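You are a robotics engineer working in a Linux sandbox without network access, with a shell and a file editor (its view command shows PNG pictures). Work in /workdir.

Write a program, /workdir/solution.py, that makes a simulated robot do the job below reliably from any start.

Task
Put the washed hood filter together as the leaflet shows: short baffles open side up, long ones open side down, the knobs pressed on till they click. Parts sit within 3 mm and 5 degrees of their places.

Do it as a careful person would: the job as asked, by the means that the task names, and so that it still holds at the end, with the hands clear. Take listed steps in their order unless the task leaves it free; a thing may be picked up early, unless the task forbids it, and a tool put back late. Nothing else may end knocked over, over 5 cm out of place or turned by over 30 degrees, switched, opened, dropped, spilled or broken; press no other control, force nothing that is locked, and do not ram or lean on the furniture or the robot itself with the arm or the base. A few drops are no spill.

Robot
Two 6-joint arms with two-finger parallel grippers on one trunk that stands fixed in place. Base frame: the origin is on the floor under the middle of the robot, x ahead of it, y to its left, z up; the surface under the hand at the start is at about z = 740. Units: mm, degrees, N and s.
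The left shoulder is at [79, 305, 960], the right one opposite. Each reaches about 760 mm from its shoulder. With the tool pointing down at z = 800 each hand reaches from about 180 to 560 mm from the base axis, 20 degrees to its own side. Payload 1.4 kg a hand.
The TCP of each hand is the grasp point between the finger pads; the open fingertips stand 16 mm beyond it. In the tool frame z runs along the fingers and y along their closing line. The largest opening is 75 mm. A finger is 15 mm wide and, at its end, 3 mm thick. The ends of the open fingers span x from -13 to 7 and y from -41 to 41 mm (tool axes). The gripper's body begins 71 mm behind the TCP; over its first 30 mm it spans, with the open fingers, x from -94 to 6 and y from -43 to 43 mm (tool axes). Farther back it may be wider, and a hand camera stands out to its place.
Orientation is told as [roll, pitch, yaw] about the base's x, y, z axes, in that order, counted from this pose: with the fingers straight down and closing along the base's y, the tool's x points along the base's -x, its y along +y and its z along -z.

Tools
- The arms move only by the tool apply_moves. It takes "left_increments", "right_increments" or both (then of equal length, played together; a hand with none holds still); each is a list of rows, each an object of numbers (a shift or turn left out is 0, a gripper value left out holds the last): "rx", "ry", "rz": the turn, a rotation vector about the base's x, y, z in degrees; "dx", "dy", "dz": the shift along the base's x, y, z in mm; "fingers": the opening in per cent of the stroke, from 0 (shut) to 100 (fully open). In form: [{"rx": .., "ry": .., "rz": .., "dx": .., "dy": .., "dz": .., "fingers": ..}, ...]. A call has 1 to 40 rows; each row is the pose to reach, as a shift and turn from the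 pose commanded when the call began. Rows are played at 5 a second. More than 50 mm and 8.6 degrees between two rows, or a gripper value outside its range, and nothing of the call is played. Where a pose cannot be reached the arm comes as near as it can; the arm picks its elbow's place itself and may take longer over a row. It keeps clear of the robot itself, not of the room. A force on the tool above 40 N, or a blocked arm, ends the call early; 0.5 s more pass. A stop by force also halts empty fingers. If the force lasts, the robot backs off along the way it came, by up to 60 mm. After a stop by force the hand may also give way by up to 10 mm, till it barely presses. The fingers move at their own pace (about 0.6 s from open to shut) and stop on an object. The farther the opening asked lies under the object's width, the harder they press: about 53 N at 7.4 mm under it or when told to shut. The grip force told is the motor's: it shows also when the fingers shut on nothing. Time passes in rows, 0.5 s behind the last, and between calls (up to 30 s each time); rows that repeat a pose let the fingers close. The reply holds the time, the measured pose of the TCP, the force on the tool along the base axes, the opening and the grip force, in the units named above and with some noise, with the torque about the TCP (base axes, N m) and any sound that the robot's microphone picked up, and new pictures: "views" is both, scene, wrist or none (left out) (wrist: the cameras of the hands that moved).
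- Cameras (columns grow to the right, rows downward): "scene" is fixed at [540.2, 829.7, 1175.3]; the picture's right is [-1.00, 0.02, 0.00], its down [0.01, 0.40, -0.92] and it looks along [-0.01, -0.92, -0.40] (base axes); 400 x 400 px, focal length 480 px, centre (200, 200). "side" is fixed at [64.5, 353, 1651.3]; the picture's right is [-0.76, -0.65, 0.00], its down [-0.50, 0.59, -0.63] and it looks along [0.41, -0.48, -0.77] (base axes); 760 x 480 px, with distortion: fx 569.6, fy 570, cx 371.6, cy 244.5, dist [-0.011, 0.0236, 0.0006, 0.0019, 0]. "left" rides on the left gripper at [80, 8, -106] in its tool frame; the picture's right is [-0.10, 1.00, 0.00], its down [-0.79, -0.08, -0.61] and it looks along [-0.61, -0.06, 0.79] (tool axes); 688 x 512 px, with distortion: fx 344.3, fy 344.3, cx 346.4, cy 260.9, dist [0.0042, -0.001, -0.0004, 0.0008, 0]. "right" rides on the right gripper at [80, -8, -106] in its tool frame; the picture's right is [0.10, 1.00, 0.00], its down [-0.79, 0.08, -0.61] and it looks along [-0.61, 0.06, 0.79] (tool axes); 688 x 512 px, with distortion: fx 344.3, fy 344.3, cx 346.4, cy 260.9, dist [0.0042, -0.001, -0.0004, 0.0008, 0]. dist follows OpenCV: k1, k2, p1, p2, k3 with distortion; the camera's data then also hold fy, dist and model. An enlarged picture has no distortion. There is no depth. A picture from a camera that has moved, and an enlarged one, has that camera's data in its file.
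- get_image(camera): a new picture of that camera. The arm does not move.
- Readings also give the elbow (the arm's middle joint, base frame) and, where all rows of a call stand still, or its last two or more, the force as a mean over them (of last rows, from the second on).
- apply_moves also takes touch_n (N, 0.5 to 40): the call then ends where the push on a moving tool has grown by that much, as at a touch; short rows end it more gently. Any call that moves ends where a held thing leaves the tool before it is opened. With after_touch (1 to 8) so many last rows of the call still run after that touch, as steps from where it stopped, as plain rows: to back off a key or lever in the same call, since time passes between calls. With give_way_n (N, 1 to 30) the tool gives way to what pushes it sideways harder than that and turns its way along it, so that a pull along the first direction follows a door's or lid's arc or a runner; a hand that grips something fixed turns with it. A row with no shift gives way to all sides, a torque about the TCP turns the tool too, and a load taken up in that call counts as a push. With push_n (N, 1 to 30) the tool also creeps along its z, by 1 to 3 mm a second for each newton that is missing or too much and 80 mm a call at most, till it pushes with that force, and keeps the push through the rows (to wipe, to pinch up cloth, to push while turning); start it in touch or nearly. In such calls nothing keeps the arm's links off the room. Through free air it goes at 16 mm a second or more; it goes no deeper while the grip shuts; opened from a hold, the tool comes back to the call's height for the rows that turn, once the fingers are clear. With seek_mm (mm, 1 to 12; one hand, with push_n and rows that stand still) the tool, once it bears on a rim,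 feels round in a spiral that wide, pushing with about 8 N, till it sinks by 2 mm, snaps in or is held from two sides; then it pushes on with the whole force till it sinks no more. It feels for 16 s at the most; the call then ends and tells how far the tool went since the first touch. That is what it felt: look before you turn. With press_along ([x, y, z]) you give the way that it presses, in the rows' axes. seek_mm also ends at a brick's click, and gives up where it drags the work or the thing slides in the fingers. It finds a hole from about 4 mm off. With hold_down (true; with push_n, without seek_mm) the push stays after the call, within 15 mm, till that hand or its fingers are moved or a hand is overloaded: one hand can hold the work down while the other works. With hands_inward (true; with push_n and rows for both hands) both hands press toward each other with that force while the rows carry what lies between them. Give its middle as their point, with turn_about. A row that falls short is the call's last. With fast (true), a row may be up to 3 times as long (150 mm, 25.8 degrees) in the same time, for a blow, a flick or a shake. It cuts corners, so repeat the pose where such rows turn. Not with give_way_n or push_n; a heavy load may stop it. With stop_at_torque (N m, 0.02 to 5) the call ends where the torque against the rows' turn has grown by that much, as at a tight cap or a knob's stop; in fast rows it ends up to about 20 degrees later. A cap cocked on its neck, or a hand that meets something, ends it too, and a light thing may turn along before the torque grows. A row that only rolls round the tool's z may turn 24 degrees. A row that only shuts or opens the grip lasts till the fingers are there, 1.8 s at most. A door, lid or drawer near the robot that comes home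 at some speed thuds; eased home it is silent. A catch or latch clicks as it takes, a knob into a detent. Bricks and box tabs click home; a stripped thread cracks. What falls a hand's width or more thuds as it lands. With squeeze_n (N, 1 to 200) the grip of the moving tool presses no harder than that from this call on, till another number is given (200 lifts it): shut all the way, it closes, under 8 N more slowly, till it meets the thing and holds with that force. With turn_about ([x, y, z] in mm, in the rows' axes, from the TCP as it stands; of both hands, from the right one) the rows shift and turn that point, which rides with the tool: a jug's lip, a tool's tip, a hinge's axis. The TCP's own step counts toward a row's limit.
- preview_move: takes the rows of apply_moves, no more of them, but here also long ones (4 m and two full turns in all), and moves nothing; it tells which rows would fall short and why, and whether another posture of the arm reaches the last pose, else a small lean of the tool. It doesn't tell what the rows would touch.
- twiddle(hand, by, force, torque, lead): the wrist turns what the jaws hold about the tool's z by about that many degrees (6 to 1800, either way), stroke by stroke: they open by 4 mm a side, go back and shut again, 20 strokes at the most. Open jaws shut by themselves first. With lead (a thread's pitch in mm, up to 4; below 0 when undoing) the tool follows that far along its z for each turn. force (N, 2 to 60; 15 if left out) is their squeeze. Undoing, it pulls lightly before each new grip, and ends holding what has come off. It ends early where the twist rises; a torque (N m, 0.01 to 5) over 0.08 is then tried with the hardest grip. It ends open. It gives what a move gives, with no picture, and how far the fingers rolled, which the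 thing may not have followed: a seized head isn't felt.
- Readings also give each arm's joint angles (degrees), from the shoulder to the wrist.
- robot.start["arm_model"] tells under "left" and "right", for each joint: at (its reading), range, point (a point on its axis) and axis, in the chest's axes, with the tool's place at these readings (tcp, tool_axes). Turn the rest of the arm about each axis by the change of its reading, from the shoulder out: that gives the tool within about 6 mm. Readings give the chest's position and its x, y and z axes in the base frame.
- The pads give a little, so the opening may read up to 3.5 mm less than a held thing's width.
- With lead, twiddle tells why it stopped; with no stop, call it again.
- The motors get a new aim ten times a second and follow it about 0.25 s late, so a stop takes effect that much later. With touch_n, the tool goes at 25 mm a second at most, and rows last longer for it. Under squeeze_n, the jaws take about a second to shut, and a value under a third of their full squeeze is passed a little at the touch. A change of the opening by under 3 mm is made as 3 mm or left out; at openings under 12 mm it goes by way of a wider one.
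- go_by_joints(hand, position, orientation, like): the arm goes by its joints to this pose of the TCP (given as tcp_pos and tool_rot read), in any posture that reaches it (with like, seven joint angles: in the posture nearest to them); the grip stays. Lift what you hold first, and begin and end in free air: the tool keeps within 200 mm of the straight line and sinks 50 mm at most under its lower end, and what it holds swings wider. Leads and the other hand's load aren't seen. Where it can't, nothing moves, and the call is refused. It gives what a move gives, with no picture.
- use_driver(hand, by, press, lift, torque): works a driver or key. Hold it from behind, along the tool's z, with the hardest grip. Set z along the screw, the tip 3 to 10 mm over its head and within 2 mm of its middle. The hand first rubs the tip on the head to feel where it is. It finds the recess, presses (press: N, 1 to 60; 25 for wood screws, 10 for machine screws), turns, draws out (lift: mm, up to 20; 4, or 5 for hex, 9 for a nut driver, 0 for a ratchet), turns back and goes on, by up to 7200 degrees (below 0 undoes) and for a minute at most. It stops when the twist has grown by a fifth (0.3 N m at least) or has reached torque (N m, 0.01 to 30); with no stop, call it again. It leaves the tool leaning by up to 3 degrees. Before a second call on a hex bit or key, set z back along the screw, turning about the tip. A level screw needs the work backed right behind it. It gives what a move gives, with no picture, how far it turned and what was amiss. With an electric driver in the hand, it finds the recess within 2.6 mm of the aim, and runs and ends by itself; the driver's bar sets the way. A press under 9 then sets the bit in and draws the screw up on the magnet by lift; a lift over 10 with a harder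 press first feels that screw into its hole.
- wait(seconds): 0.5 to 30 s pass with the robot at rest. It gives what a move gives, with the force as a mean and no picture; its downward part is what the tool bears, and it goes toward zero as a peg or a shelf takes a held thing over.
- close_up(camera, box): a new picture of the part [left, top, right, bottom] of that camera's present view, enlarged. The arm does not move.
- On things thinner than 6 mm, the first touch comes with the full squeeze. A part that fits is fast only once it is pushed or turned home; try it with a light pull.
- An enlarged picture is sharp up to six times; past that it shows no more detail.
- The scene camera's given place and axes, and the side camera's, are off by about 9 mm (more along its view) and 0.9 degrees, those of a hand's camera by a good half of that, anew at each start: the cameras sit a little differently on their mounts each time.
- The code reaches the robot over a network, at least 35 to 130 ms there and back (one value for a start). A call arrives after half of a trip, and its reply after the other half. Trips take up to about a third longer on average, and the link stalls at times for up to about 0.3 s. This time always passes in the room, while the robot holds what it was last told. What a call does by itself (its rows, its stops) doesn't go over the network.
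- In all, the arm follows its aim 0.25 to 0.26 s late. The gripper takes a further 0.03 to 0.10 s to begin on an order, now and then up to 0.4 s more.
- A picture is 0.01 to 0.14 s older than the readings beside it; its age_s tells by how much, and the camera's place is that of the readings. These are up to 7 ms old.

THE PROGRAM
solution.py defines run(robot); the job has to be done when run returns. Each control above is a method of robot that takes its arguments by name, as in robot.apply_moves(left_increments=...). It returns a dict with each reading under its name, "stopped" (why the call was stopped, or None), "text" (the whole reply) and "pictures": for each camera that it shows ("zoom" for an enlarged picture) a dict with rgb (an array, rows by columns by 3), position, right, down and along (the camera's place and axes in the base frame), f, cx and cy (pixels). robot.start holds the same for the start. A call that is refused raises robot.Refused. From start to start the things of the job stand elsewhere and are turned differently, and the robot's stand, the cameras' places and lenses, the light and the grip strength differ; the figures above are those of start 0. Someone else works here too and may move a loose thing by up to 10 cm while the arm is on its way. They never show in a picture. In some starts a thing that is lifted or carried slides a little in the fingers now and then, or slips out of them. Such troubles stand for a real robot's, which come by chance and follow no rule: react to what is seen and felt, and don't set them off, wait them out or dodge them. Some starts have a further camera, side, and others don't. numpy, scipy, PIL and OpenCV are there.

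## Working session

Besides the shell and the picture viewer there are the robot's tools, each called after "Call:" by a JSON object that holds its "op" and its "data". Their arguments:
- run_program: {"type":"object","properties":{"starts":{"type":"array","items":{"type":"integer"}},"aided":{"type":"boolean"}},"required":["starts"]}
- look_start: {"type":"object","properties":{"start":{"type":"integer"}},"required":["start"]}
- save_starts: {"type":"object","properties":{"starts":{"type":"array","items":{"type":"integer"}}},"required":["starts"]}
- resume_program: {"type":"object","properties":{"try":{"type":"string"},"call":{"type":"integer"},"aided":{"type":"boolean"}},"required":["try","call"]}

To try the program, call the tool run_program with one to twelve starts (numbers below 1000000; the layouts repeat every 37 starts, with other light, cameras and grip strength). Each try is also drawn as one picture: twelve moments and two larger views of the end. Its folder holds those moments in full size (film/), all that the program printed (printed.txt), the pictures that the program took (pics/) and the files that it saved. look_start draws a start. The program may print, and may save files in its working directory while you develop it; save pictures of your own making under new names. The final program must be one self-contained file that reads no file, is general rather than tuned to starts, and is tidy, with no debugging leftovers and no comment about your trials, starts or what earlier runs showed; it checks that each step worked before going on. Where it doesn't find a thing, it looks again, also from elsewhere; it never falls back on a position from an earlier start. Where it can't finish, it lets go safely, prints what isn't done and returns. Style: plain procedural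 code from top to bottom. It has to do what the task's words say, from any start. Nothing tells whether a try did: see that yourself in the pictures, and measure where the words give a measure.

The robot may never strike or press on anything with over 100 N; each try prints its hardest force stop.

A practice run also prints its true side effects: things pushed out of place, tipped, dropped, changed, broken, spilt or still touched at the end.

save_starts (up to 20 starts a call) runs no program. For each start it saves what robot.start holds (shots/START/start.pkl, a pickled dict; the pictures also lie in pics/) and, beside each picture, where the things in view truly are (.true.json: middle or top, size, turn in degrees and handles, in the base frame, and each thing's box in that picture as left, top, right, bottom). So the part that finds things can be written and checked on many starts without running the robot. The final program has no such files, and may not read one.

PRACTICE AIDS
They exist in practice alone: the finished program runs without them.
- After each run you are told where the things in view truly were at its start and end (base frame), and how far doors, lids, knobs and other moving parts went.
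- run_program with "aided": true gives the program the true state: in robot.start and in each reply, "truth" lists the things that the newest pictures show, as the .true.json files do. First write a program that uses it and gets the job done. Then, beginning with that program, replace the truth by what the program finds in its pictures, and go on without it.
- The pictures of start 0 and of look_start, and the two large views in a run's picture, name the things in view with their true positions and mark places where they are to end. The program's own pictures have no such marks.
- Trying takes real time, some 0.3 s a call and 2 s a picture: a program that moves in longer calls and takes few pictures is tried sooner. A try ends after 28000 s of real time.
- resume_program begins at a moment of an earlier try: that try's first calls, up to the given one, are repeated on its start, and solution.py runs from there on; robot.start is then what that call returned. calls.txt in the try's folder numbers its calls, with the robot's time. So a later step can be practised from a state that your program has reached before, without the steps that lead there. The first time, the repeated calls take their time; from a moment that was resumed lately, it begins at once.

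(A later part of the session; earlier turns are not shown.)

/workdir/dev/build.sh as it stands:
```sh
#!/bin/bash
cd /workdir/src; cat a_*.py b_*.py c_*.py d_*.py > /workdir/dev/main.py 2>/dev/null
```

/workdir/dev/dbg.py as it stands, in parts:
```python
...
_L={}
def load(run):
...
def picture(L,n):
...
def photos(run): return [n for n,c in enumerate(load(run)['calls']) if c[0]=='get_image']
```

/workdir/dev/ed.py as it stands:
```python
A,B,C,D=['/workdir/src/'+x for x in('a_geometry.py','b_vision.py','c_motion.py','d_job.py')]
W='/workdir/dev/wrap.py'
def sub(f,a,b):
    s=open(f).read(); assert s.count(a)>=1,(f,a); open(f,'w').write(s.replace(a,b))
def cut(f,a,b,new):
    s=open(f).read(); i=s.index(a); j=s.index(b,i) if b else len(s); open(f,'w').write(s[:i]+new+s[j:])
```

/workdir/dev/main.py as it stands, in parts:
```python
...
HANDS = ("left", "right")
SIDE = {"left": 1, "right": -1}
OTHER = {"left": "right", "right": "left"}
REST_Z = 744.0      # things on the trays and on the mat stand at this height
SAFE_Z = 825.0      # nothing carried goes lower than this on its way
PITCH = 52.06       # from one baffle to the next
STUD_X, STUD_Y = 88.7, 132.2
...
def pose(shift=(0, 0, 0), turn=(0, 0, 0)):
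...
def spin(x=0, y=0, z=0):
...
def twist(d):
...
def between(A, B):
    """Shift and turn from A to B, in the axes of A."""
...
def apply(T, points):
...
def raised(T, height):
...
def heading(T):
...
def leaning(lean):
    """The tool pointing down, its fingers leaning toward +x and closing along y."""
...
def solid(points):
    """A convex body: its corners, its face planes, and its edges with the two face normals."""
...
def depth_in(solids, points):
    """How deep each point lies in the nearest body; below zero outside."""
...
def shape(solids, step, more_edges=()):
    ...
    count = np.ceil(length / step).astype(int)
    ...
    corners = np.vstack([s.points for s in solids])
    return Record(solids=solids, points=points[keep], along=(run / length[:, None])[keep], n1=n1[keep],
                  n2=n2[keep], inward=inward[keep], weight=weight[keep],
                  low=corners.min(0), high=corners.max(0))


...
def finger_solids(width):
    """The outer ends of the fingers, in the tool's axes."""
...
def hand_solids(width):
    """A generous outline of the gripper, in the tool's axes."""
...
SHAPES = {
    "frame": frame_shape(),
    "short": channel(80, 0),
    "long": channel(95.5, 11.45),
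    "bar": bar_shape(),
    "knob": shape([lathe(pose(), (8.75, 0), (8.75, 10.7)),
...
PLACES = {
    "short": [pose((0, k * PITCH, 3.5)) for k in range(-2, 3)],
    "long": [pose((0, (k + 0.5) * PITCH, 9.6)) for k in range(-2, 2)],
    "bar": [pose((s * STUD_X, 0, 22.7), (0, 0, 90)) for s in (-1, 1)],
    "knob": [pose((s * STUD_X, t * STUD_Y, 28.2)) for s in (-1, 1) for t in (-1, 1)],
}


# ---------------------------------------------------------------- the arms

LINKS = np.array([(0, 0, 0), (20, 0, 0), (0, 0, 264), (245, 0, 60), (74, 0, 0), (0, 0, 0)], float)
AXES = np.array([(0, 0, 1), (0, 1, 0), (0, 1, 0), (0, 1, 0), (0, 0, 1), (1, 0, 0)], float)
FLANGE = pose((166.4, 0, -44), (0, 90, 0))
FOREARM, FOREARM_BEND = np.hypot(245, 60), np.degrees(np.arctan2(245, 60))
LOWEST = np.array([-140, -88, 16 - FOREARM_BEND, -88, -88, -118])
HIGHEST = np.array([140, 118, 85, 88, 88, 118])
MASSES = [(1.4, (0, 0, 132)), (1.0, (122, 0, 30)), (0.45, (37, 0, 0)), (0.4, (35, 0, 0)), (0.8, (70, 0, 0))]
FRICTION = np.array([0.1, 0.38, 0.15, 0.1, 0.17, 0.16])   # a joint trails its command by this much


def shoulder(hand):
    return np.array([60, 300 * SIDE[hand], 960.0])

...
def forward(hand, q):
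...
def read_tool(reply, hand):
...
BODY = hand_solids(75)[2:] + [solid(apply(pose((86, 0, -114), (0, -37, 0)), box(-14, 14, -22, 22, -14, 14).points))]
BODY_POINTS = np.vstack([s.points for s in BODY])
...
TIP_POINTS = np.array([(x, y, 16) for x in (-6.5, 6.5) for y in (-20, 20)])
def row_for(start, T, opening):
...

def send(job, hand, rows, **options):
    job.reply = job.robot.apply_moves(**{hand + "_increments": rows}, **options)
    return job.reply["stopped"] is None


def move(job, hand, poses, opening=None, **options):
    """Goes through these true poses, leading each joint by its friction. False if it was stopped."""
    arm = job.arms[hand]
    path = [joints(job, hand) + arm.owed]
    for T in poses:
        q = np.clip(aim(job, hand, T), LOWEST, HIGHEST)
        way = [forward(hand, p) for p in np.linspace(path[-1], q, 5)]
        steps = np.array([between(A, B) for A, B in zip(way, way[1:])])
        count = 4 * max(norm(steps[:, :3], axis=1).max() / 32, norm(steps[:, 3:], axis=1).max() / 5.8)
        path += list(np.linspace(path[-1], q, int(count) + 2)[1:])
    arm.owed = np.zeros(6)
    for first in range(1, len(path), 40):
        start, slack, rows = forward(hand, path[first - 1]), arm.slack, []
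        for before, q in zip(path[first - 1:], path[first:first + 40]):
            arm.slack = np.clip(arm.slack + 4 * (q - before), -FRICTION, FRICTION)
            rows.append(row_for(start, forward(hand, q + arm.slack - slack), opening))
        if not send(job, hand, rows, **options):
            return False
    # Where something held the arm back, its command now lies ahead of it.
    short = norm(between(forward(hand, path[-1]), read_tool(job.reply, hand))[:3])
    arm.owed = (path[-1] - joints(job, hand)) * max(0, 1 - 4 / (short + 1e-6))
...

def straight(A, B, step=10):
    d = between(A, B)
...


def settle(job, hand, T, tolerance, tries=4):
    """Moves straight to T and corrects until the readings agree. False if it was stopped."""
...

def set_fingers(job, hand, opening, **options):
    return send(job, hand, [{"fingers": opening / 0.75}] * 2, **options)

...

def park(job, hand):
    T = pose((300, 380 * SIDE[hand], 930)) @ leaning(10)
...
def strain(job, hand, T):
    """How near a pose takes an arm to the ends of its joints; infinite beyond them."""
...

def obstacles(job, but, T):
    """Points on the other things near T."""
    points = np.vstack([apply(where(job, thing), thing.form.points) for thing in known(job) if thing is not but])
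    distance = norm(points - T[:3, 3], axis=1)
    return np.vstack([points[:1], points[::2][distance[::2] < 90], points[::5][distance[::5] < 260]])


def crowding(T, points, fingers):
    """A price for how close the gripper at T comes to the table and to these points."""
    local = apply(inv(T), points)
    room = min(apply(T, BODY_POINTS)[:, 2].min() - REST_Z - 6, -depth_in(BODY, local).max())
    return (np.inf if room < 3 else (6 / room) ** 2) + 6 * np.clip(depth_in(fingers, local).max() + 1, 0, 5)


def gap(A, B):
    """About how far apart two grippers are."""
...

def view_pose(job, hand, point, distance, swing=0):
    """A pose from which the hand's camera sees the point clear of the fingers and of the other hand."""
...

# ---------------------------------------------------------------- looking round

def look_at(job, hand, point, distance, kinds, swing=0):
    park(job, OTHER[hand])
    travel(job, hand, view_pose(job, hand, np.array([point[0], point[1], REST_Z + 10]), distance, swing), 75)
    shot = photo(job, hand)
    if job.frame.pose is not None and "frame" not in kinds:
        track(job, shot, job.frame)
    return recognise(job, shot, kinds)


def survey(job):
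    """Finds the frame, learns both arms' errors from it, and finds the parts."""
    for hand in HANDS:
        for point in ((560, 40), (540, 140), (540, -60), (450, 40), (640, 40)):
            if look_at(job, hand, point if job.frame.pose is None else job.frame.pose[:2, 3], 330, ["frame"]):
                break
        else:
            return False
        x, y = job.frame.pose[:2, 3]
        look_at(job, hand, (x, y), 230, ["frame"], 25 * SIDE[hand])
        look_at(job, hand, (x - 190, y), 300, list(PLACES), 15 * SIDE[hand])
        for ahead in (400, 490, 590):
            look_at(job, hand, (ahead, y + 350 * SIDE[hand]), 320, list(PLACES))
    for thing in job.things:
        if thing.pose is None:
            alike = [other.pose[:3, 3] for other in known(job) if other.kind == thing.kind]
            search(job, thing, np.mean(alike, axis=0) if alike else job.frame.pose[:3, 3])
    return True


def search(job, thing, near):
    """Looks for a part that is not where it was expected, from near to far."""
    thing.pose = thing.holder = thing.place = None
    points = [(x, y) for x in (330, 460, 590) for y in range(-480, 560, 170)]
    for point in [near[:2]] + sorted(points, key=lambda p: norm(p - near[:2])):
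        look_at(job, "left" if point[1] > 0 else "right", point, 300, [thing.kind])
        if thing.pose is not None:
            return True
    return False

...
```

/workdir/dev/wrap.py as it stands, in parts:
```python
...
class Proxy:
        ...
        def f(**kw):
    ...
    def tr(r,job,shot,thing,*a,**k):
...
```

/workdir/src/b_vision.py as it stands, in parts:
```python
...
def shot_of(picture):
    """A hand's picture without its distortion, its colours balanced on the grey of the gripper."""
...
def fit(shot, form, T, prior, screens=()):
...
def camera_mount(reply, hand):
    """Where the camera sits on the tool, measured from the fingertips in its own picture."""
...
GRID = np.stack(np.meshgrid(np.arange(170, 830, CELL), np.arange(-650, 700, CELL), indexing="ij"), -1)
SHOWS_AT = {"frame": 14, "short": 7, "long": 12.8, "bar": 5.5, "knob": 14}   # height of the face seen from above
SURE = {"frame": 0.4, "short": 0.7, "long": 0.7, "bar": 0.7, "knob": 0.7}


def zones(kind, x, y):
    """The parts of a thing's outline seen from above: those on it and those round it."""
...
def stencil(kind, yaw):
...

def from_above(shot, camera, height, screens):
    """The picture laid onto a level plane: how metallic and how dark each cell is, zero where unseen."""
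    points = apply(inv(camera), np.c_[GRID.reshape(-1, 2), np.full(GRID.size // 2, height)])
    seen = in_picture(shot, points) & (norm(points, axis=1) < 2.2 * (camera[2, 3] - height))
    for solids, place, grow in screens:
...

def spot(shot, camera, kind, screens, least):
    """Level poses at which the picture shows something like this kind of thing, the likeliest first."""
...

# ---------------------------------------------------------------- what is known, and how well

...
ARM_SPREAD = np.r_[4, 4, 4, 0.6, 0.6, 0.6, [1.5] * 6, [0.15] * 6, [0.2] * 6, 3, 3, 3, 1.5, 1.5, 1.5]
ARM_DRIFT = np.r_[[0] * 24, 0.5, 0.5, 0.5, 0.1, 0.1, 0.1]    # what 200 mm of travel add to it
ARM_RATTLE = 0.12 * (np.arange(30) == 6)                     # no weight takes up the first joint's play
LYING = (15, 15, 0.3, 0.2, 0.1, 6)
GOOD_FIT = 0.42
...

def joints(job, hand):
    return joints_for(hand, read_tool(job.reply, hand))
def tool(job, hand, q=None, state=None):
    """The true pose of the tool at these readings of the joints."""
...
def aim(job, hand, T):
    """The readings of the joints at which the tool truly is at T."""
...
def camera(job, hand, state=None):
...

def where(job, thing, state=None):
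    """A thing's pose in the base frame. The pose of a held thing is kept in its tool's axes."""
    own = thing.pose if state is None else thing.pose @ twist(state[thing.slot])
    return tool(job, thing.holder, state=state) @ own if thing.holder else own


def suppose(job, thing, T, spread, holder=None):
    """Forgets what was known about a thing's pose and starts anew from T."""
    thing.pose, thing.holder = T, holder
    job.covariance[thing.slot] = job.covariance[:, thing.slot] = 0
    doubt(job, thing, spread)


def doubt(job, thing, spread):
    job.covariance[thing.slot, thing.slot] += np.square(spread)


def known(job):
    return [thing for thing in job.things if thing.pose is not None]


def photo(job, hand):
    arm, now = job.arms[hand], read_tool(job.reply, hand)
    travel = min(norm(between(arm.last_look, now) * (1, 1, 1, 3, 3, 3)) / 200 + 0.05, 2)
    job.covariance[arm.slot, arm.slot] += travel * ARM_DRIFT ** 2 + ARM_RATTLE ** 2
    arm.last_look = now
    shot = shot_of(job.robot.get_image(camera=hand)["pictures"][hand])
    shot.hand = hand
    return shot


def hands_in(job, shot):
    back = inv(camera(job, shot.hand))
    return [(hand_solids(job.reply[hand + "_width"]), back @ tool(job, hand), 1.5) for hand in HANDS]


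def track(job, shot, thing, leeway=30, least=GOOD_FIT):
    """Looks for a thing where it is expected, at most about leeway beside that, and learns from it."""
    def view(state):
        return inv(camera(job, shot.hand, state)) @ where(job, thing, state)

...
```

```bash
cd /workdir/dev; python - <<'E'
from ed import *
sub(A,'''SAFE_Z = 825.0      # nothing carried goes lower than this on its way
''','')
sub(A,'''    return Record(solids=solids, points=points[keep], along=(run / length[:, None])[keep], n1=n1[keep],
                  n2=n2[keep], inward=inward[keep], weight=weight[keep],
                  low=corners.min(0), high=corners.max(0))''','''    return Record(solids=solids, points=points[keep], along=(run / length[:, None])[keep], n1=n1[keep],
                  n2=n2[keep], inward=inward[keep], weight=weight[keep], corners=corners, high=corners.max(0))''')
sub(A,'''    "knob": [pose((s * STUD_X, t * STUD_Y, 28.2)) for s in (-1, 1) for t in (-1, 1)],
}
''','''    "knob": [pose((s * STUD_X, t * STUD_Y, 28.2)) for s in (-1, 1) for t in (-1, 1)],
}

# The turns by which a fallen part comes to lie on its side or its back.
TIPPED = {
    "frame": [],
    "short": [spin(x=roll) for roll in (-90, 90, 180)],
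    "long": [spin(x=roll) for roll in (-90, 90, 180)],
    "bar": [spin(x=roll) for roll in (-102, 102)],
    "knob": [spin(z=yaw) @ spin(y=79) for yaw in range(0, 360, 30)] + [spin(y=180)],
}


def lying(kind, turn):
    """The pose of a part that is turned like this and rests on the origin."""
    corners = apply(turn, SHAPES[kind].corners)
    return pose((*-(corners.min(0) + corners.max(0))[:2] / 2, -corners[:, 2].min())) @ turn
''')
cut(B,'SURE = {','def zones','''
''')
cut(B,'def spot(','# ---------------------------------------------------------------- what is known','''def spot(shot, eye, kind, screens, least, unseen=0):
    """Level poses at which the picture shows something like this kind of thing, each with a score.

    Up to a third of the outline that is out of sight counts as unseen: 1 for it, -1 against it.
    """
    def under(layer, weights):
        return cv2.filter2D(layer, -1, weights, borderType=cv2.BORDER_CONSTANT)

    metal, dark, seen = from_above(shot, eye, REST_Z + SHOWS_AT[kind], screens)
    yaws = [0] if kind == "knob" else np.arange(-90, 90, 2 if kind == "bar" else 4)
    scores = []
    for yaw in yaws:
        on, around = stencil(kind, yaw)
        score = under(dark, on) - under(dark, around) if kind == "knob" else under(metal, on - around)
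        scores.append(score + unseen * np.minimum(1 - under(seen, on + around), 0.33) if unseen else score)
    best, which, found = np.max(scores, 0), np.argmax(scores, 0), []
    while best.max() > least and len(found) < 8:
        cell = np.unravel_index(best.argmax(), best.shape)
        T = pose((*GRID[cell], REST_Z), (0, 0, yaws[which[cell]]))
        found.append((best[cell], T))
        best[(np.abs((GRID - GRID[cell]) @ T[:2, :2]) < SHAPES[kind].high[:2] + 12).all(2)] = 0
    return found


''')
cut(B,'LYING = (','def joints(job','''ON_TRAY = (15, 15, 0.3, 0.2, 0.1, 6)


def begin(robot):
    kinds = ["frame"] + [kind for kind, places in PLACES.items() for _ in places]
    things = [Record(kind=kind, form=SHAPES[kind], pose=None, holder=None, place=None, lost=True,
                     slot=np.arange(6) + 60 + 6 * i) for i, kind in enumerate(kinds)]
    arms = {hand: Record(slot=np.arange(30) + 30 * i, mount=camera_mount(robot.start, hand), slack=np.zeros(6),
                         clarity=0.6, last_look=read_tool(robot.start, hand)) for i, hand in enumerate(HANDS)}
    spread = np.r_[ARM_SPREAD, ARM_SPREAD, np.ones(6 * len(things))]
    return Record(robot=robot, reply=robot.start, heard="", arms=arms, things=things, frame=things[0],
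                  state=np.zeros(len(spread)), covariance=np.diag(spread ** 2))


''')
cut(B,'def where(job',None,'''def where(job, thing, state=None):
    """A thing's pose in the base frame. Its own pose is kept in the axes of its holder: a hand or the frame."""
    own = thing.pose if state is None else thing.pose @ twist(state[thing.slot])
    if thing.holder == "frame":
        return where(job, job.frame, state) @ own
    return tool(job, thing.holder, state=state) @ own if thing.holder else own


def suppose(job, thing, T, spread, holder=None):
    """Forgets what was known about a thing's pose and starts anew from T."""
    thing.pose, thing.holder, thing.lost = T, holder, False
    job.covariance[thing.slot] = job.covariance[:, thing.slot] = 0
    doubt(job, thing, spread)


def doubt(job, thing, spread):
    job.covariance[thing.slot, thing.slot] += np.square(spread) * (1, 1, 1, 1, 1, thing.kind != "knob") + 1e-3


def lose(job, thing):
    """Keeps only the pose at which a thing was last believed to be."""
    thing.pose, thing.holder, thing.place, thing.lost = where(job, thing), None, None, True


def known(job):
    return [thing for thing in job.things if not (thing.lost or thing.holder == "frame" and job.frame.lost)]


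def covers(job, thing, point, margin=8):
    """Whether a point lies over or under a thing that stands upright."""
    T = where(job, thing)
    return bool((np.abs(apply(inv(T), (*point[:2], T[2, 3]))[:2]) < thing.form.high[:2] + margin).all())


def listen(job, reply):
    job.heard += "".join(line for line in reply["text"].splitlines() if line.startswith("heard"))
    return reply


def photo(job, hand):
    arm, now = job.arms[hand], read_tool(job.reply, hand)
    travel = min(norm(between(arm.last_look, now) * (1, 1, 1, 3, 3, 3)) / 200 + 0.05, 2)
    job.covariance[arm.slot, arm.slot] += travel * ARM_DRIFT ** 2 + ARM_RATTLE ** 2
    arm.last_look = now
    shot = shot_of(listen(job, job.robot.get_image(camera=hand))["pictures"][hand])
    shot.hand = hand
    return shot


def screens_in(job, shot, things, grow=0.7):
    back = inv(camera(job, shot.hand))
    return ([(hand_solids(job.reply[hand + "_width"]), back @ tool(job, hand), 1.5) for hand in HANDS]
            + [(thing.form.solids, back @ where(job, thing), grow) for thing in things])


def track(job, shot, thing, found=None, leeway=30):
    """Looks for a thing where it is expected, at most about leeway beside that, and learns from the fit."""
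    def view(state):
        return inv(camera(job, shot.hand, state)) @ where(job, thing, state)

    arm = job.arms[shot.hand]
    expected, J = view(job.state), np.zeros((6, len(job.state)))
    for i in {*thing.slot, *job.frame.slot, *arm.slot, *job.arms.get(thing.holder, arm).slot}:
        J[:, i] = between(expected, view(job.state + 0.01 * (np.arange(len(job.state)) == i))) / 0.01
    ray = np.r_[inv(expected)[:3, 3], 0, 0, 0]
    blur = np.diag(np.square([0.15, 0.15, 0.15, 0.1, 0.1, 0.1]))
    blur += np.outer(ray, ray) * (0.002 if thing is job.frame else 0.005) ** 2
    spread = J @ job.covariance @ J.T
    if found is None:
        beside = np.diag([1, 1, 1, 0, 0, 1.5]) - np.outer(ray, ray) / (ray @ ray)
        screens = screens_in(job, shot, [other for other in known(job) if other is not thing])
        found = fit(shot, thing.form, expected, inv(inv(spread + 4 * blur) + beside / leeway ** 2), screens)
    surprise, total = between(expected, found.pose), spread + found.covariance + blur
    if found.score < 0.62 * arm.clarity or surprise @ inv(total) @ surprise > 45:
        return False
    if thing is job.frame:
        arm.clarity += 0.2 * (found.score + 0.04 - arm.clarity)
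    gain = job.covariance @ J.T @ inv(total)
    job.state += gain @ surprise
    job.covariance -= gain @ total @ gain.T
    for other in job.things:
        if other.pose is not None:
            other.pose = other.pose @ twist(job.state[other.slot])
        job.state[other.slot] = 0
    return True


def find_frame(job, shot):
    """Enters the frame if the picture shows it. The camera may still be tilted some degrees from its reading."""
    frame, screens, spots = job.frame, screens_in(job, shot, []), []
    for tilt in (-6, -3, 0, 3, 6):
        eye = camera(job, shot.hand) @ spin(x=tilt)
        spots += [(score, inv(eye) @ T, T) for score, T in spot(shot, eye, "frame", screens, 0.4)]
    inside = [thing for thing in job.things if thing.holder == "frame"]
    prior = np.diag(np.square([10, 10, 12, 3, 3, 3]))
    for _, seen_at, T in sorted(spots, key=lambda s: -s[0])[:6]:
        if frame.pose is not None and T[:3, 0] @ frame.pose[:3, 0] < 0:
            seen_at, T = seen_at @ spin(z=180), T @ spin(z=180)
        found = Record(pose=seen_at)
        for spread in (prior, prior / 9):
            contents = [(thing.form.solids, found.pose @ thing.pose, 0.7) for thing in inside]
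            found = fit(shot, frame.form, found.pose, spread, screens + contents)
        if found.score > 0.68 * job.arms[shot.hand].clarity:
            suppose(job, frame, T, (40, 40, 0.3, 0.2, 0.1, 8) if frame.pose is None else (40, 40, 2, 1, 1, 8))
            frame.lost = not track(job, shot, frame, found)
            if not frame.lost:
                return


def enter_parts(job, shot):
    """Enters the parts, not seen before, that the picture shows lying on their trays."""
    eye, screens, spots = camera(job, shot.hand), screens_in(job, shot, []), []
    for kind in PLACES:
        least, unseen = (0.68, 0.5) if kind == "bar" else (0.76, -1)
        spots += [(score, kind, T) for score, T in spot(shot, eye, kind, screens, least, unseen)]
    for _, kind, T in sorted(spots, key=lambda s: -s[0]):
        there = [thing for thing in known(job) if covers(job, thing, T[:3, 3])]
        new = [thing for thing in job.things if thing.kind == kind and thing.pose is None]
        if there and there[0].kind == kind and there[0].holder is None:
            track(job, shot, there[0])
        elif new and not there:
            suppose(job, new[0], T, ON_TRAY)
            if not track(job, shot, new[0], leeway=3):
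                new[0].pose, new[0].lost = None, True


def find_again(job, shot, thing):
    """Enters a lost part if the picture shows it, lying in any way, among what is not otherwise explained."""
    eye, kind = camera(job, shot.hand), thing.kind
    others = [other for other in known(job) if kind != "knob" or other.kind == "knob"]
    spots = spot(shot, eye, kind, screens_in(job, shot, others, 4), 0.6, 0.5)
    guesses = [thing.pose] + [T @ lying(kind, turn) for _, T in spots[:3] for turn in [pose()] + TIPPED[kind]]
    prior = np.diag(np.square((5, 5, 5, 12, 8, 0.1) if kind == "knob" else (8, 5, 5, 8, 3, 3)))
    screens = screens_in(job, shot, known(job))
    found = max((fit(shot, thing.form, inv(eye) @ T, prior, screens) for T in guesses), key=lambda f: f.score)
    if found.score > 0.75 * job.arms[shot.hand].clarity:
        suppose(job, thing, eye @ found.pose, (5, 5, 5, 5, 5, 5))
        track(job, shot, thing, found)
''')
sub(B,"def from_above(shot, camera, height, screens):","def from_above(shot, eye, height, screens):")
sub(B,"apply(inv(camera), np.c_[GRID","apply(inv(eye), np.c_[GRID")
sub(B,"2.2 * (camera[2, 3] - height)","2.2 * (eye[2, 3] - height)")

# ---- motion
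cut(C,'def send(','def straight(','''def send(job, hand, rows, **options):
    job.reply = listen(job, job.robot.apply_moves(**{hand + "_increments": rows}, **options))
    return job.reply["stopped"] is None


def move(job, hand, poses, opening=None):
    """Goes through these true poses, leading each joint by its friction. False if it was stopped."""
    arm, path = job.arms[hand], [joints(job, hand)]
    for T in poses:
        q = np.clip(aim(job, hand, T), LOWEST, HIGHEST)
        way = [forward(hand, p) for p in np.linspace(path[-1], q, 5)]
        steps = np.array([between(A, B) for A, B in zip(way, way[1:])])
        count = 4 * max(norm(steps[:, :3], axis=1).max() / 32, norm(steps[:, 3:], axis=1).max() / 5.8)
        path += list(np.linspace(path[-1], q, int(count) + 2)[1:])
    for first in range(1, len(path), 40):
        start, slack, rows = forward(hand, path[first - 1]), arm.slack, []
        for before, q in zip(path[first - 1:], path[first:first + 40]):
            arm.slack = np.clip(arm.slack + 4 * (q - before), -FRICTION, FRICTION)
            rows.append(row_for(start, forward(hand, q + arm.slack - slack), opening))
        if not send(job, hand, rows):
            return False
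    return True


''')
cut(C,'def set_fingers(','def park(','''def set_fingers(job, hand, opening):
    send(job, hand, [{"fingers": opening / 0.75}] * 2)


def held_by(job, hand):
    return next((thing for thing in known(job) if thing.holder == hand), None)


def drawn_back(T, distance):
    return T @ pose((0, 0, -distance))


def at_safe_height(job, hand, T):
    """T, raised until the hand and its load pass over the frame and all that stands on it."""
    thing, points = held_by(job, hand), [BODY_POINTS, TIP_POINTS]
    if thing:
        points.append(apply(thing.pose, thing.form.corners))
    safe = REST_Z + 60 + 22 * any(other.kind == "bar" and other.holder == "frame" for other in job.things)
    return raised(T, max(0, safe - apply(T, np.vstack(points))[:, 2].min()))


def travel(job, hand, T, opening=None):
    """Goes up, over everything on the table, and down to T."""
    start = tool(job, hand)
    over = [at_safe_height(job, hand, P) for P in (start, T)]
    way = [at_safe_height(job, hand, tool(job, hand, q)) for q in np.linspace(*(aim(job, hand, P) for P in over), 5)]
    return move(job, hand, straight(start, over[0], 25) + way + straight(over[1], T, 20), opening)


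''')
cut(C,'def obstacles(','def gap(','''def obstacles(job, but, T):
    """Points on the other things near T."""
    points = np.vstack([apply(where(job, thing), thing.form.points) for thing in known(job) if thing is not but])
    distance = norm(points - T[:3, 3], axis=1)
    return np.vstack([points[:1], points[::2][distance[::2] < 90], points[::5][distance[::5] < 260]])


def crowding(T, points, fingers):
    """A price for how close the gripper at T comes to the table and to these points."""
    local = apply(inv(T), points)
    room = min(apply(T, BODY_POINTS)[:, 2].min() - REST_Z - 6, -depth_in(BODY, local).max())
    return (np.inf if room < 3 else (6 / room) ** 2) + 6 * np.clip(depth_in(fingers, local).max() + 1, 0, 5)


''')
cut(C,'def view_pose(',None,'''def view_pose(job, hand, point, distance, facing=0.3):
    """A pose from which the hand's camera sees the point clear of the fingers and of the other hand.

    The hand faces straight ahead (0), away from its shoulder (1), or in between.
    """
    x, y, _ = point - shoulder(hand)
    options, other = [], tool(job, OTHER[hand])
    for lean in range(-20, 45, 5):
        for more in (0, 40, 80, 130):
            for share in (facing, 1):
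                T = spin(z=share * np.degrees(np.arctan2(y, x))) @ leaning(lean)
                T[:3, 3] = point - apply(T @ job.arms[hand].mount, (distance + more) * np.array([0, -0.29, 0.96]))
                T = at_safe_height(job, hand, T)
                price = min(strain(job, hand, T), 99 - lean) + (lean + 20) / 30 + more / 20 + 3 * share
                options.append((price + max(0, 45 - gap(T, other)), T))
    return min(options, key=lambda option: option[0])[1]


PICK_GAP = {"short": 20.5, "long": 17, "bar": 22, "knob": 20}   # how much wider than a part the fingers come down
FREE_GAP = {"short": 11.5, "long": 8, "bar": 14, "knob": 14}    # and how much wider they open to let go


def tip_depth(lean):
    """How far the fingers' lowest corner lies under the TCP."""
    return 16 * np.cos(np.radians(lean)) + 6.5 * np.abs(np.sin(np.radians(lean)))


def pinch(price, width, point, roll, lean, depth):
    """A grasp, in a part's axes, whose fingertips reach this deep beyond the point."""
    return Record(price=price, width=width, pose=drawn_back(pose(point, (roll, 0, 0)) @ leaning(lean), 16 - depth))


def grasps(kind):
    """The ways to hold a part that lies the right way up."""
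    if kind == "knob":
        return [pinch(0.03 * abs(lean - 20), 22, (0, 0, 14), 0, lean, 9) for lean in (10, 20, 30, 38, 44, 49, 54)]
    if kind == "bar":
        return [pinch((roll / 50) ** 2 + abs(lean - 10) / 25 + abs(x) / 15, 5.6, (x, 0, 33.5), roll, lean, 9)
                for roll in (-60, -52, -42, -28, 0, 28, 42, 52, 60) for lean in (-20, -5, 10, 25) for x in (-20, 0, 20)]
    sides = [(1.4, -16.2), (1.4, 16.2)] if kind == "short" else [(33.7, 0)]
    return [pinch(abs(lean - 15) / 30 + abs(x + 25) / 30, width,
                  (x - 11 * np.sin(np.radians(lean)), y, 4 + tip_depth(lean)), 0, lean, 16)
            for lean in (0, 10, 20, 28, 35, 40) for x in (0, -25, -40, -50) for width, y in sides]


def righting_grasps(kind):
    """The ways to hold a part that lies on its side or its back."""
    if kind == "knob":
        return [pinch(1 - depth / 6, 21, (0, 0, 12), 0, lean, depth) for lean in range(-165, 181, 15) for depth in (3, 6)]
    if kind == "bar":
        sides = [(5.5, 0, 2.75, roll, 2) for roll in (-90, 90)]
    else:
        sides = [(12.85, 0, 6.4, roll, 0) for roll in (-90, 90)]
        sides += [(33.7, 0, 7, 180, 0)] if kind == "short" else [(1.4, y, 7, 180, 0) for y in (-16.2, 16.2)]
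    return [pinch(abs(lean) / 30, width, (0, y, z), roll, lean, depth)
            for width, y, z, roll, depth in sides for lean in (-15, 0, 15, 30)]


def likenesses(kind):
    """The turns that leave a part looking the same."""
    return [spin(z=angle) for angle in range(0, 360, 15 if kind == "knob" else 180)]


def reaches(job, hand, thing, T, options, spare):
    """For each grasp: the price of holding the part at T, and the best way round for it."""
    points, result = obstacles(job, thing, T), []
    floor = min(REST_Z, apply(T, thing.form.corners)[:, 2].min()) + 1
    swept = {width: [solid(np.vstack([a.points, b.points])) for a, b in zip(finger_solids(width), finger_solids(width + spare))]
             for width in {grasp.width for grasp in options}}
    for grasp in options:
        best, fingers = (np.inf, T), swept[grasp.width]
        tips = np.vstack([finger.points for finger in fingers])
        for turned in (T @ S for S in likenesses(thing.kind)):
            hold = turned @ grasp.pose
            price = strain(job, hand, hold) if apply(hold, tips)[:, 2].min() > floor else np.inf
            if price < best[0]:
                price = max(price, strain(job, hand, raised(hold, 45))) + crowding(hold, points, fingers)
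                best = min(best, (price, turned), key=lambda option: option[0])
        result.append(best)
    return result


def carry_plan(hand, start, options, picks, drops, extra=0):
    """The cheapest grasp with which a hand takes a part at start and sets it down. Extra is paid on top."""
    prices = [grasp.price + pick[0] + drop[0] for grasp, pick, drop in zip(options, picks, drops)]
    i = int(np.argmin(prices))
    return Record(price=prices[i] + extra, hand=hand, width=options[i].width, final=False,
                  grasp=inv(start) @ picks[i][1] @ options[i].pose, goal=drops[i][1] @ inv(picks[i][1]) @ start)


def rests(job, thing, place):
    """Free spots where one hand can leave a part for the other."""
    if thing.kind in ("short", "long"):
        spots = [job.frame.pose @ P for P in PLACES[thing.kind] if P is not place and abs(P[1, 3]) < 90]
        others = [other for other in known(job) if other.kind == thing.kind]
    else:
        spots = [bar.home @ pose((x, 0, 0)) for bar in job.things if bar.kind == "bar"
                 for x in ((-60, 0, 60) if thing.kind == "knob" else (0,))]
        others = [other for other in known(job) if other is not job.frame]
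    return [T for T in spots if not any(covers(job, other, T[:3, 3]) for other in others if other is not thing)]


def route(job, thing, start, place):
    """The first leg of the cheapest way from start to the place, priced as a whole."""
    options, narrow = grasps(thing.kind), FREE_GAP[thing.kind]
    picks = {hand: reaches(job, hand, thing, start, options, PICK_GAP[thing.kind] - 4) for hand in HANDS}
    drops = {hand: reaches(job, hand, thing, job.frame.pose @ place, options, narrow) for hand in HANDS}
    plans = [carry_plan(hand, start, options, picks[hand], drops[hand]) for hand in HANDS]
    for plan in plans:
        plan.final = True
    if min(plan.price for plan in plans) > 5:
        for rest in rests(job, thing, place):
            stops = {hand: reaches(job, hand, thing, rest, options, narrow) for hand in HANDS}
            onward = min(carry_plan(hand, rest, options, stops[hand], drops[hand]).price for hand in HANDS)
            plans += [carry_plan(hand, start, options, picks[hand], stops[hand], 2 + onward) for hand in HANDS]
    return min(plans, key=lambda plan: plan.price)


def righting_plan(job, thing):
    """The cheapest way to set a tipped part down so that it falls upright, or else onto its side."""
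    kind, start = thing.kind, where(job, thing)
    options = righting_grasps(kind)
    if kind == "knob":
        turns = [(0, pose())] + [(6, turn) for turn in TIPPED[kind][:-1:2]] * (start[2, 2] < -0.7)
    else:
        rolls = (100, 115) if start[2, 2] < -0.7 else (15, 30, 45)
        turns = [(roll / 20, spin(x=side * roll)) for roll in rolls for side in (-1, 1)]
    middle = apply(start, thing.form.corners).mean(0)
    spots = [(3, pose((*middle[:2], REST_Z), (0, 0, heading(start))))] * (not covers(job, job.frame, middle, 30))
    spots += [(0, other.home) for other in job.things if other.kind == kind
              and not any(covers(job, t, other.home[:3, 3]) for t in known(job) if t is not thing)]
    plans = []
    for hand in HANDS:
        picks = reaches(job, hand, thing, start, options, FREE_GAP[kind])
        usable = [i for i, pick in enumerate(picks) if pick[0] < np.inf] or [0]
        held, picks = [options[i] for i in usable], [picks[i] for i in usable]
        for price, T in spots:
            for more, turn in turns:
                drops = reaches(job, hand, thing, raised(T, 1) @ lying(kind, turn), held, FREE_GAP[kind] / 2)
                plans.append(carry_plan(hand, start, held, picks, drops, price + more))
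    return min(plans, key=lambda plan: plan.price)


def hook_plan(job, thing, start, wall, opening):
    """The cheapest way to reach with the tips of the open fingers behind a wall that lies across start."""
    points, hooks = obstacles(job, thing, start), []
    for hand in HANDS:
        for lean in (20, 30, 36, 42, 46):
            T = start @ pose((wall + 6 + 8 * np.tan(np.radians(lean)), 0, 5)) @ leaning(lean) @ pose((-6.5, 0, -16))
            hooks.append(Record(price=strain(job, hand, T) + crowding(T, points, finger_solids(opening)) + lean / 40,
                                hand=hand, grasp=inv(where(job, thing)) @ T, opening=opening))
    return min(hooks, key=lambda hook: hook.price)


def drag_plan(job, thing, place):
    """The cheapest way to draw a far baffle nearer and bring it to the place from there."""
    start = max((thing.pose @ spin(z=90) @ S for S in likenesses(thing.kind)), key=lambda T: T[0, 0])
    plan = hook_plan(job, thing, start, -15.5 if thing.kind == "short" else 17, 72)
    pulls = [-distance * np.r_[start[:2, 0], 0] for distance in (40, 70, 100, 130)]
    prices = [route(job, thing, pose(pull) @ thing.pose, place).price + norm(pull) / 60 for pull in pulls]
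    plan.price, plan.pull = min(plan.price, 50) + min(prices) + 2, pulls[int(np.argmin(prices))]
    return plan


def frame_drag_plan(job):
    """How to draw the frame a little nearer, by its teeth, where the arms do not reach every stud."""
    def hardest(T):
        return max(min(strain(job, hand, T @ place @ S @ grasp.pose) for hand in HANDS
                       for S in likenesses("knob") for grasp in grasps("knob")[:-1]) for place in PLACES["knob"])

    start = max((job.frame.pose @ S for S in likenesses("frame")), key=lambda T: T[0, 0])
    plan = hook_plan(job, job.frame, start, -66.1, PITCH - 3)
    pulls = [-distance * start[:3, 0] for distance in (0, 20, 30, 40)]
    plan.pull = min(pulls, key=lambda pull: min(hardest(pose(pull) @ start), 100 - norm(pull)) + norm(pull) / 5)
    return plan
''')
open(D,'w').write('''

# ---------------------------------------------------------------- looking round

def look_at(job, hand, point, distance=300, facing=0.3):
    park(job, OTHER[hand])
    travel(job, hand, view_pose(job, hand, np.array([*point[:2], REST_Z + 10]), distance, facing), 75)
    shot = photo(job, hand)
    shot.has_frame = not job.frame.lost and track(job, shot, job.frame)
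    return shot


def search(job, thing, near, hands=HANDS):
    """Looks for a thing that is not where it was expected, from near to far."""
    hands = [hand for hand in hands if not held_by(job, hand)]
    points = sorted(((x, y) for x in (330, 450, 570, 680) for y in range(-510, 600, 170)), key=lambda p: norm(p - near[:2]))
    views = [(hand, near) for hand in sorted(hands, key=lambda hand: -SIDE[hand] * near[1]) if SIDE[hand] * near[1] > -150]
    views += [(hand, point) for point in points for hand in hands if SIDE[hand] * point[1] >= 0]
    for hand, point in views:
        shot = look_at(job, hand, point)
        if thing is job.frame:
            find_frame(job, shot)
        elif thing.pose is None:
            enter_parts(job, shot)
        else:
            find_again(job, shot, thing)
        if not thing.lost:
            return True
    return False


def survey(job):
    """Finds the frame, learns both arms' errors from it, and finds the parts. Gives what it misses."""
    frame = job.frame
    for hand in HANDS:
        if frame.lost or not look_at(job, hand, frame.pose[:3, 3], 330).has_frame:
            frame.lost = True
            if not search(job, frame, np.array([550, 40]) if frame.pose is None else frame.pose[:3, 3], [hand]):
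                return [frame]
        x, y = frame.pose[:2, 3]
        look_at(job, hand, (x, y), 230, 1)
        for point in [(x - 210, y)] + [(ahead, y + 350 * SIDE[hand]) for ahead in (390, 490, 590)]:
            enter_parts(job, look_at(job, hand, point, 320))
    for thing in job.things:
        alike = [other.pose[:3, 3] for other in known(job) if other.kind == thing.kind]
        if thing.lost and not search(job, thing, np.mean(alike or [frame.pose[:3, 3]], axis=0)):
            return [thing]
        thing.home = thing.pose
    return []


def sight(job, hand, thing):
    """Finds a lying thing again from close by, or else gives it up as lost."""
    shot = photo(job, hand)
    if thing is not job.frame:
        track(job, shot, job.frame)
    if not track(job, shot, thing):
        lose(job, thing)
    return not thing.lost


def sits(job, thing, place):
    """Whether a part is seen to be in its place."""
    T = inv(job.frame.pose @ place) @ where(job, thing)
    askew = 0 if thing.kind == "knob" else abs(T[1, 0])
    return (np.abs(T[:3, 3]) < (3.2, 3.2, 3.8)).all() and askew < 0.04 and T[2, 2] > 0.985 and abs(T[2, 0]) < (
        0.17 if thing.kind == "knob" else 0.04)


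# ---------------------------------------------------------------- handling parts

def approach(job, thing, plan, opening):
    """Brings the open fingers to the planned pose at a thing, looking twice on the way."""
    hand = plan.hand
    park(job, OTHER[hand])
    travel(job, hand, raised(drawn_back(where(job, thing) @ plan.grasp, 20), 30), opening)
    for distance in (20, 0):
        doubt(job, thing, (2, 2, 0.3, 0.3, 0.3, 0.5))
        if not sight(job, hand, thing):
            return False
        settle(job, hand, drawn_back(where(job, thing) @ plan.grasp, distance), 1.5, 3)
    return True


def holds(job, plan):
    width = job.reply[plan.hand + "_width"]
    return width > 0.3 and abs(width + 1 - plan.width) < 4


def let_go(job, thing, plan):
    """Opens the fingers a little and draws them back, to where the camera sees the part."""
    hand = plan.hand
    set_fingers(job, hand, plan.width + FREE_GAP[thing.kind])
    out = drawn_back(tool(job, hand), 22)
    back = -35 * np.r_[(out @ job.arms[hand].mount)[:2, 2], 0] * (thing.kind != "bar")
    move(job, hand, straight(tool(job, hand), out) + [raised(out, 18), at_safe_height(job, hand, pose(back) @ raised(out, 18))])


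def pick(job, thing, plan):
    if not approach(job, thing, plan, plan.width + PICK_GAP[thing.kind]):
        return False
    set_fingers(job, plan.hand, 0)
    if not holds(job, plan):
        let_go(job, thing, plan)
        doubt(job, thing, (3, 3, 2, 3, 2, 2))
        return False
    missed = between(plan.grasp, inv(where(job, thing)) @ tool(job, plan.hand)) * (1, 0, 1, 0, 1, 0)
    suppose(job, thing, inv(plan.grasp @ twist(missed)), (3, 1, 2.5, 1.5, 3, 1.2), plan.hand)
    return True


def line_up(job, thing, plan, goal, height, eyes):
    """Brings the held part this high over its goal, which is given in the frame's axes.

    False if the frame is not seen.
    """
    blind = 0
    for _ in range(6):
        shots = [photo(job, eye) for eye in eyes]
        if not any([track(job, shot, job.frame) for shot in shots]):
            blind += 1
            if blind == 3:
                return False
            doubt(job, job.frame, (4, 4, 0, 0, 0, 1.5))
        elif not any([track(job, shot, thing) for shot in shots]):
            doubt(job, thing, (6, 1, 4, 2, 8, 1))
        else:
            target = raised(job.frame.pose @ goal, height)
            off = between(target, where(job, thing))
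            if norm(off[:2]) < 1.2 and -1.5 < off[2] < 5 and abs(off[5]) * thing.form.high[0] < 70 and norm(off[3:5]) < 2.5:
                break
            settle(job, plan.hand, raised(target, np.clip(off[2] - 1, 0, 2.5)) @ inv(thing.pose), 1.1, 2)
            doubt(job, thing, (0.3, 0, 0.3, 0, 0.3, 0))
        if not holds(job, plan):
            break
    return True


def lower(job, hand, T):
    """Lowers the tool to T. Where something bars the way, it takes the pressure off and gives False."""
    move(job, hand, straight(tool(job, hand), T, 5))
    short = tool(job, hand)[2, 3] - T[2, 3]
    extra = short * (2 < short < 7)
    if extra:
        move(job, hand, [raised(tool(job, hand), -extra)])
        short = tool(job, hand)[2, 3] - T[2, 3]
    if short > 4.5 and not job.reply["stopped"]:
        send(job, hand, [{"dz": float(min(short + extra, 30))}])
    return short <= 4.5


def press_on(job, hand, T):
    """Feels for the stud with the held knob and presses until it clicks, with the tool at T."""
    settle(job, hand, raised(T, 11.5), 1, 3)
    job.heard = ""
    for options in ({"seek_mm": 4, "push_n": 26}, {"push_n": 30}):
        send(job, hand, [{"dz": 0.0}] * 15, press_along=[0, 0, -1], **options)
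        if "snap" in job.heard or tool(job, hand)[2, 3] - T[2, 3] > 9:
            break
    send(job, hand, [{"dz": 0.0}])
    return "snap" in job.heard or tool(job, hand)[2, 3] - T[2, 3] < 2


def put_in(job, thing, plan):
    """Sets the held part into the frame, trying again where it rides up on something."""
    hand, kind, goal = plan.hand, thing.kind, plan.goal
    height = (26 if kind in ("short", "long") else 42) - goal[2, 3]
    eyes = [hand, OTHER[hand]] if kind == "bar" else [hand]
    inward = -1.4 * np.sign(goal[1, 3]) if kind == "short" and abs(goal[1, 3]) > 90 else 0
    for x, y in ((0, 0), (0, 0), (-1.3, 0), (1.3, 0), (0, -1.3), (0, 1.3), (0, 0)):
        aimed = pose((x, y + inward, 0)) @ goal
        hover = raised(job.frame.pose @ aimed, height + 10) @ inv(thing.pose)
        if norm((hover - tool(job, hand))[:2, 3]) > 15:
            travel(job, hand, hover)
            if kind == "bar" and holds(job, plan):
                ends = apply(job.frame.pose @ goal, [(x, 0, 15) for x in (-110, 110)])
                travel(job, eyes[1], view_pose(job, eyes[1], max(ends, key=lambda p: p[1] * SIDE[eyes[1]]), 250, 1), 75)
        else:
            move(job, hand, straight(tool(job, hand), hover))
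        if holds(job, plan) and not line_up(job, thing, plan, aimed, height, eyes):
            job.frame.lost = True
            if search(job, job.frame, job.frame.pose[:3, 3]):
                park(job, OTHER[hand])
                continue
            job.frame.lost = False
        if not holds(job, plan):
            return
        seat = job.frame.pose @ aimed @ inv(thing.pose)
        if press_on(job, hand, seat) if kind == "knob" else lower(job, hand, seat):
            thing.fast = kind == "knob"
            break
        doubt(job, thing, (1, 0.3, 1, 1, 2, 0.5))
    else:
        goal = inv(job.frame.pose) @ where(job, thing)
    suppose(job, thing, goal, (1.5, 1.5, 1.5, 2, 1.2, 0.7), "frame")
    doubt(job, job.frame, (1, 1, 0, 0, 0, 0.3))
    let_go(job, thing, plan)
    if not thing.fast:
        sight(job, eyes[-1], thing)
    park(job, OTHER[hand])


def put_by(job, thing, plan):
    """Sets the held part down beside the frame."""
    hand, goal = plan.hand, job.frame.pose @ plan.goal
    travel(job, hand, raised(goal, 15) @ inv(thing.pose))
    if holds(job, plan):
        shot = photo(job, hand)
        track(job, shot, job.frame)
        track(job, shot, thing)
        lower(job, hand, goal @ inv(thing.pose))
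        suppose(job, thing, goal, (3, 3, 1, 1, 1, 2))
        let_go(job, thing, plan)
        if goal[2, 2] > 0.99:
            sight(job, hand, thing)
        else:
            lose(job, thing)


def carry(job, thing, plan):
    inside = covers(job, job.frame, plan.goal[:3, 3])
    plan.goal, thing.fast = inv(job.frame.pose) @ plan.goal, False
    if pick(job, thing, plan):
        (put_in if inside else put_by)(job, thing, plan)
    if thing.holder in HANDS:
        lose(job, thing)


def drag(job, thing, plan):
    hand, distance = plan.hand, norm(plan.pull)
    if approach(job, thing, plan, plan.opening):
        start = where(job, thing) @ plan.grasp
        for part in np.linspace(0, 1 + 6 / distance, 2 + int(distance / 45))[1:]:
            move(job, hand, straight(tool(job, hand), pose(part * plan.pull) @ start, 12))
        move(job, hand, straight(tool(job, hand), raised(pose(-4 * plan.pull / distance) @ tool(job, hand), 50)))
        thing.pose = pose(plan.pull) @ thing.pose
        lose(job, thing)


# ---------------------------------------------------------------- the job

def fill(job, kind, place):
    """Brings a part of this kind to the place. True once it is seen to sit there."""
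    loose = [thing for thing in job.things if thing.kind == kind and thing.place is None]
    thing = min(loose, key=lambda t: where(job, t)[0, 3] - 1000 * covers(job, job.frame, where(job, t)[:3, 3]))
    thing.fast = False
    for _ in range(10):
        if thing.lost and not search(job, thing, thing.pose[:3, 3]):
            return False
        start = where(job, thing)
        if thing.fast or sits(job, thing, place):
            suppose(job, thing, inv(job.frame.pose) @ start, (1, 1, 1, 1, 1, 0.5), "frame")
            thing.place = place
            return True
        plan = route(job, thing, start, place) if start[2, 2] > 0.7 else righting_plan(job, thing)
        if plan.price > 8 and kind in ("short", "long") and not covers(job, job.frame, start[:3, 3]):
            pull = drag_plan(job, thing, place)
            if pull.price < plan.price and (start[2, 2] > 0.7 or plan.price == np.inf):
                drag(job, thing, pull)
                continue
        if plan.price == np.inf:
            return False
        carry(job, thing, plan)
    return False


def review(job, kind):
    """Looks whether all parts of this kind still sit in their places; those that do not are given up as lost."""
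    doubtful = [thing for thing in job.things if thing.kind == kind and not thing.fast]
    for hand in sorted(HANDS, key=lambda hand: norm(tool(job, hand)[:2, 3] - job.frame.pose[:2, 3])):
        if doubtful:
            shot = look_at(job, hand, job.frame.pose[:3, 3], 270)
            doubtful = [thing for thing in doubtful if not (track(job, shot, thing) and sits(job, thing, thing.place))]
    for thing in doubtful:
        lose(job, thing)
    return not doubtful


def assemble(job):
    """Does the leaflet's steps in their order. Gives what could not be done, or None."""
    for thing in survey(job):
        return f"a part ({thing.kind}) was not found, so nothing is assembled"
    plan = frame_drag_plan(job)
    if norm(plan.pull) > 0:
        drag(job, job.frame, plan)
        if not search(job, job.frame, job.frame.pose[:3, 3]):
            return "the frame was not found again, so nothing is assembled"
    for kind, places in PLACES.items():
        parts = [thing for thing in job.things if thing.kind == kind]
        supply = np.mean([thing.home[:3, 3] for thing in parts], axis=0)
        for _ in range(3):
            for place in sorted(places, key=lambda P: -norm((job.frame.pose @ P)[:3, 3] - supply)):
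                if not any(thing.place is place for thing in parts) and not fill(job, kind, place):
                    return f"a part ({kind}) could not be put in its place; the steps after it are left undone"
            if review(job, kind):
                break
    return None


def run(robot):
    job = begin(robot)
    trouble = assemble(job)
    for hand in HANDS:
        park(job, hand)
    print(f"Not done: {trouble}." if trouble else "The filter is assembled.")
''')
E
./build.sh; python -c "import main"; cat > t4.py <<'E'
# replay the survey's finding on logged pictures
from dbg import *
import dbg,sys,tr
class R:
    def __init__(s,L):
        s.start=dict(L['calls'][0][2]); s.start['pictures']={c:{**p,'rgb':cv2.imdecode(p['rgb'],1)} for c,p in s.start['pictures'].items()}
    def get_image(s,camera): return dict(text='',pictures={camera:s.p})
for run in sys.argv[1:]:
    L=load(run); r=R(L); job=m.begin(r); o=''; t0=time.time(); T={}
    for i,n in enumerate(photos(run)[:12]):
        job.reply=L['calls'][n-1][2]; r.p=picture(L,n); shot=m.photo(job,L['calls'][n][1]['camera'])
        for t in L['calls'][n][2]['truth']: T[tuple(t['centre'])]=t
        if not job.frame.lost: 
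            ok=m.track(job,shot,job.frame); o+='t' if ok else '-'
            if i==6 and not ok: job.frame.lost=True
        if job.frame.lost: m.find_frame(job,shot); o+='F' if not job.frame.lost else 'f'
        elif i%6>1: m.enter_parts(job,shot); o+=str(len(m.known(job)))
        o+=' '
    err=[]
    for th in m.known(job):
        g=min(T.values(),key=lambda t:m.norm(np.array(t['centre'][:2])-th.pose[:2,3])); err.append(f"{th.kind[0]}{m.norm(np.array(g['centre'][:2])-th.pose[:2,3]):.0f}"+('' if g['name']==tr.N[th.kind] else '!!'))
    print(run,o,' '.join(err),[round(a.clarity,2) for a in job.arms.values()],round(time.time()-t0),flush=True); dbg._L.clear()
E
export OMP_NUM_THREADS=1; python t4.py 010_start4 010_start121 010_start8 010_start3 > /tmp/a.txt 2>&1 & python t4.py 010_start113 010_start117 010_start123 010_start124; wait; cat /tmp/a.txt
```

```text
010_start113 F t t7 t11 t12 t12 t t t12 t13 t15 t16  f11 s15 s14 s14 s14 s14 l9 l9 l10 l10 b12 b12 k8 k8 k8 k8 [np.float64(0.66), np.float64(0.61)] 37
010_start117 F t t4 t8 t9 t9 t t t9 t11 t13 t13  f7 s5 s6 s6 s6 s5 l10 l10 l10 l10 b8 b7 k9 [np.float64(0.67), np.float64(0.63)] 35
010_start123 F t t5 t8 t9 t10 t t t10 t12 t13 t13  f4 s7 s7 s7 s7 s8 l2 l3 l3 l4 b4 b4 k2 [np.float64(0.64), np.float64(0.59)] 32
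010_start124 F t t5 t8 t10 t10 t t t10 t14 t15 t16  f4 s5 s5 s5 s7 s6 l1 l1 l0 l0 b4 b4 k2 k3 k2 k2 [np.float64(0.62), np.float64(0.64)] 36
010_start4 F t t1 t5 t5  f32 b16 b32 k39 k38 [np.float64(0.61), 0.6] 16
010_start121 F t t8 t10 t12 t13 t t t13 t14 t15 t16  f7 s8 s8 s8 s9 s7 l5 l5 l5 l5 b7 b7 k6 k6 k6 k6 [np.float64(0.66), np.float64(0.65)] 35
010_start8 F t t4 t4 t7 t10 t t t10 t10 t10 t11  f10 s12 s12 s12 l6 b8 b9 k6 k7 k6 k6 [np.float64(0.58), np.float64(0.61)] 34
010_start3 F t t5 t7 t9 t10 t t t10 t12 t14 t15  f9 s11 s11 s11 s11 s12 l6 l6 l5 l5 b9 b9 k6 k6 k5 [np.float64(0.67), np.float64(0.67)] 33
```

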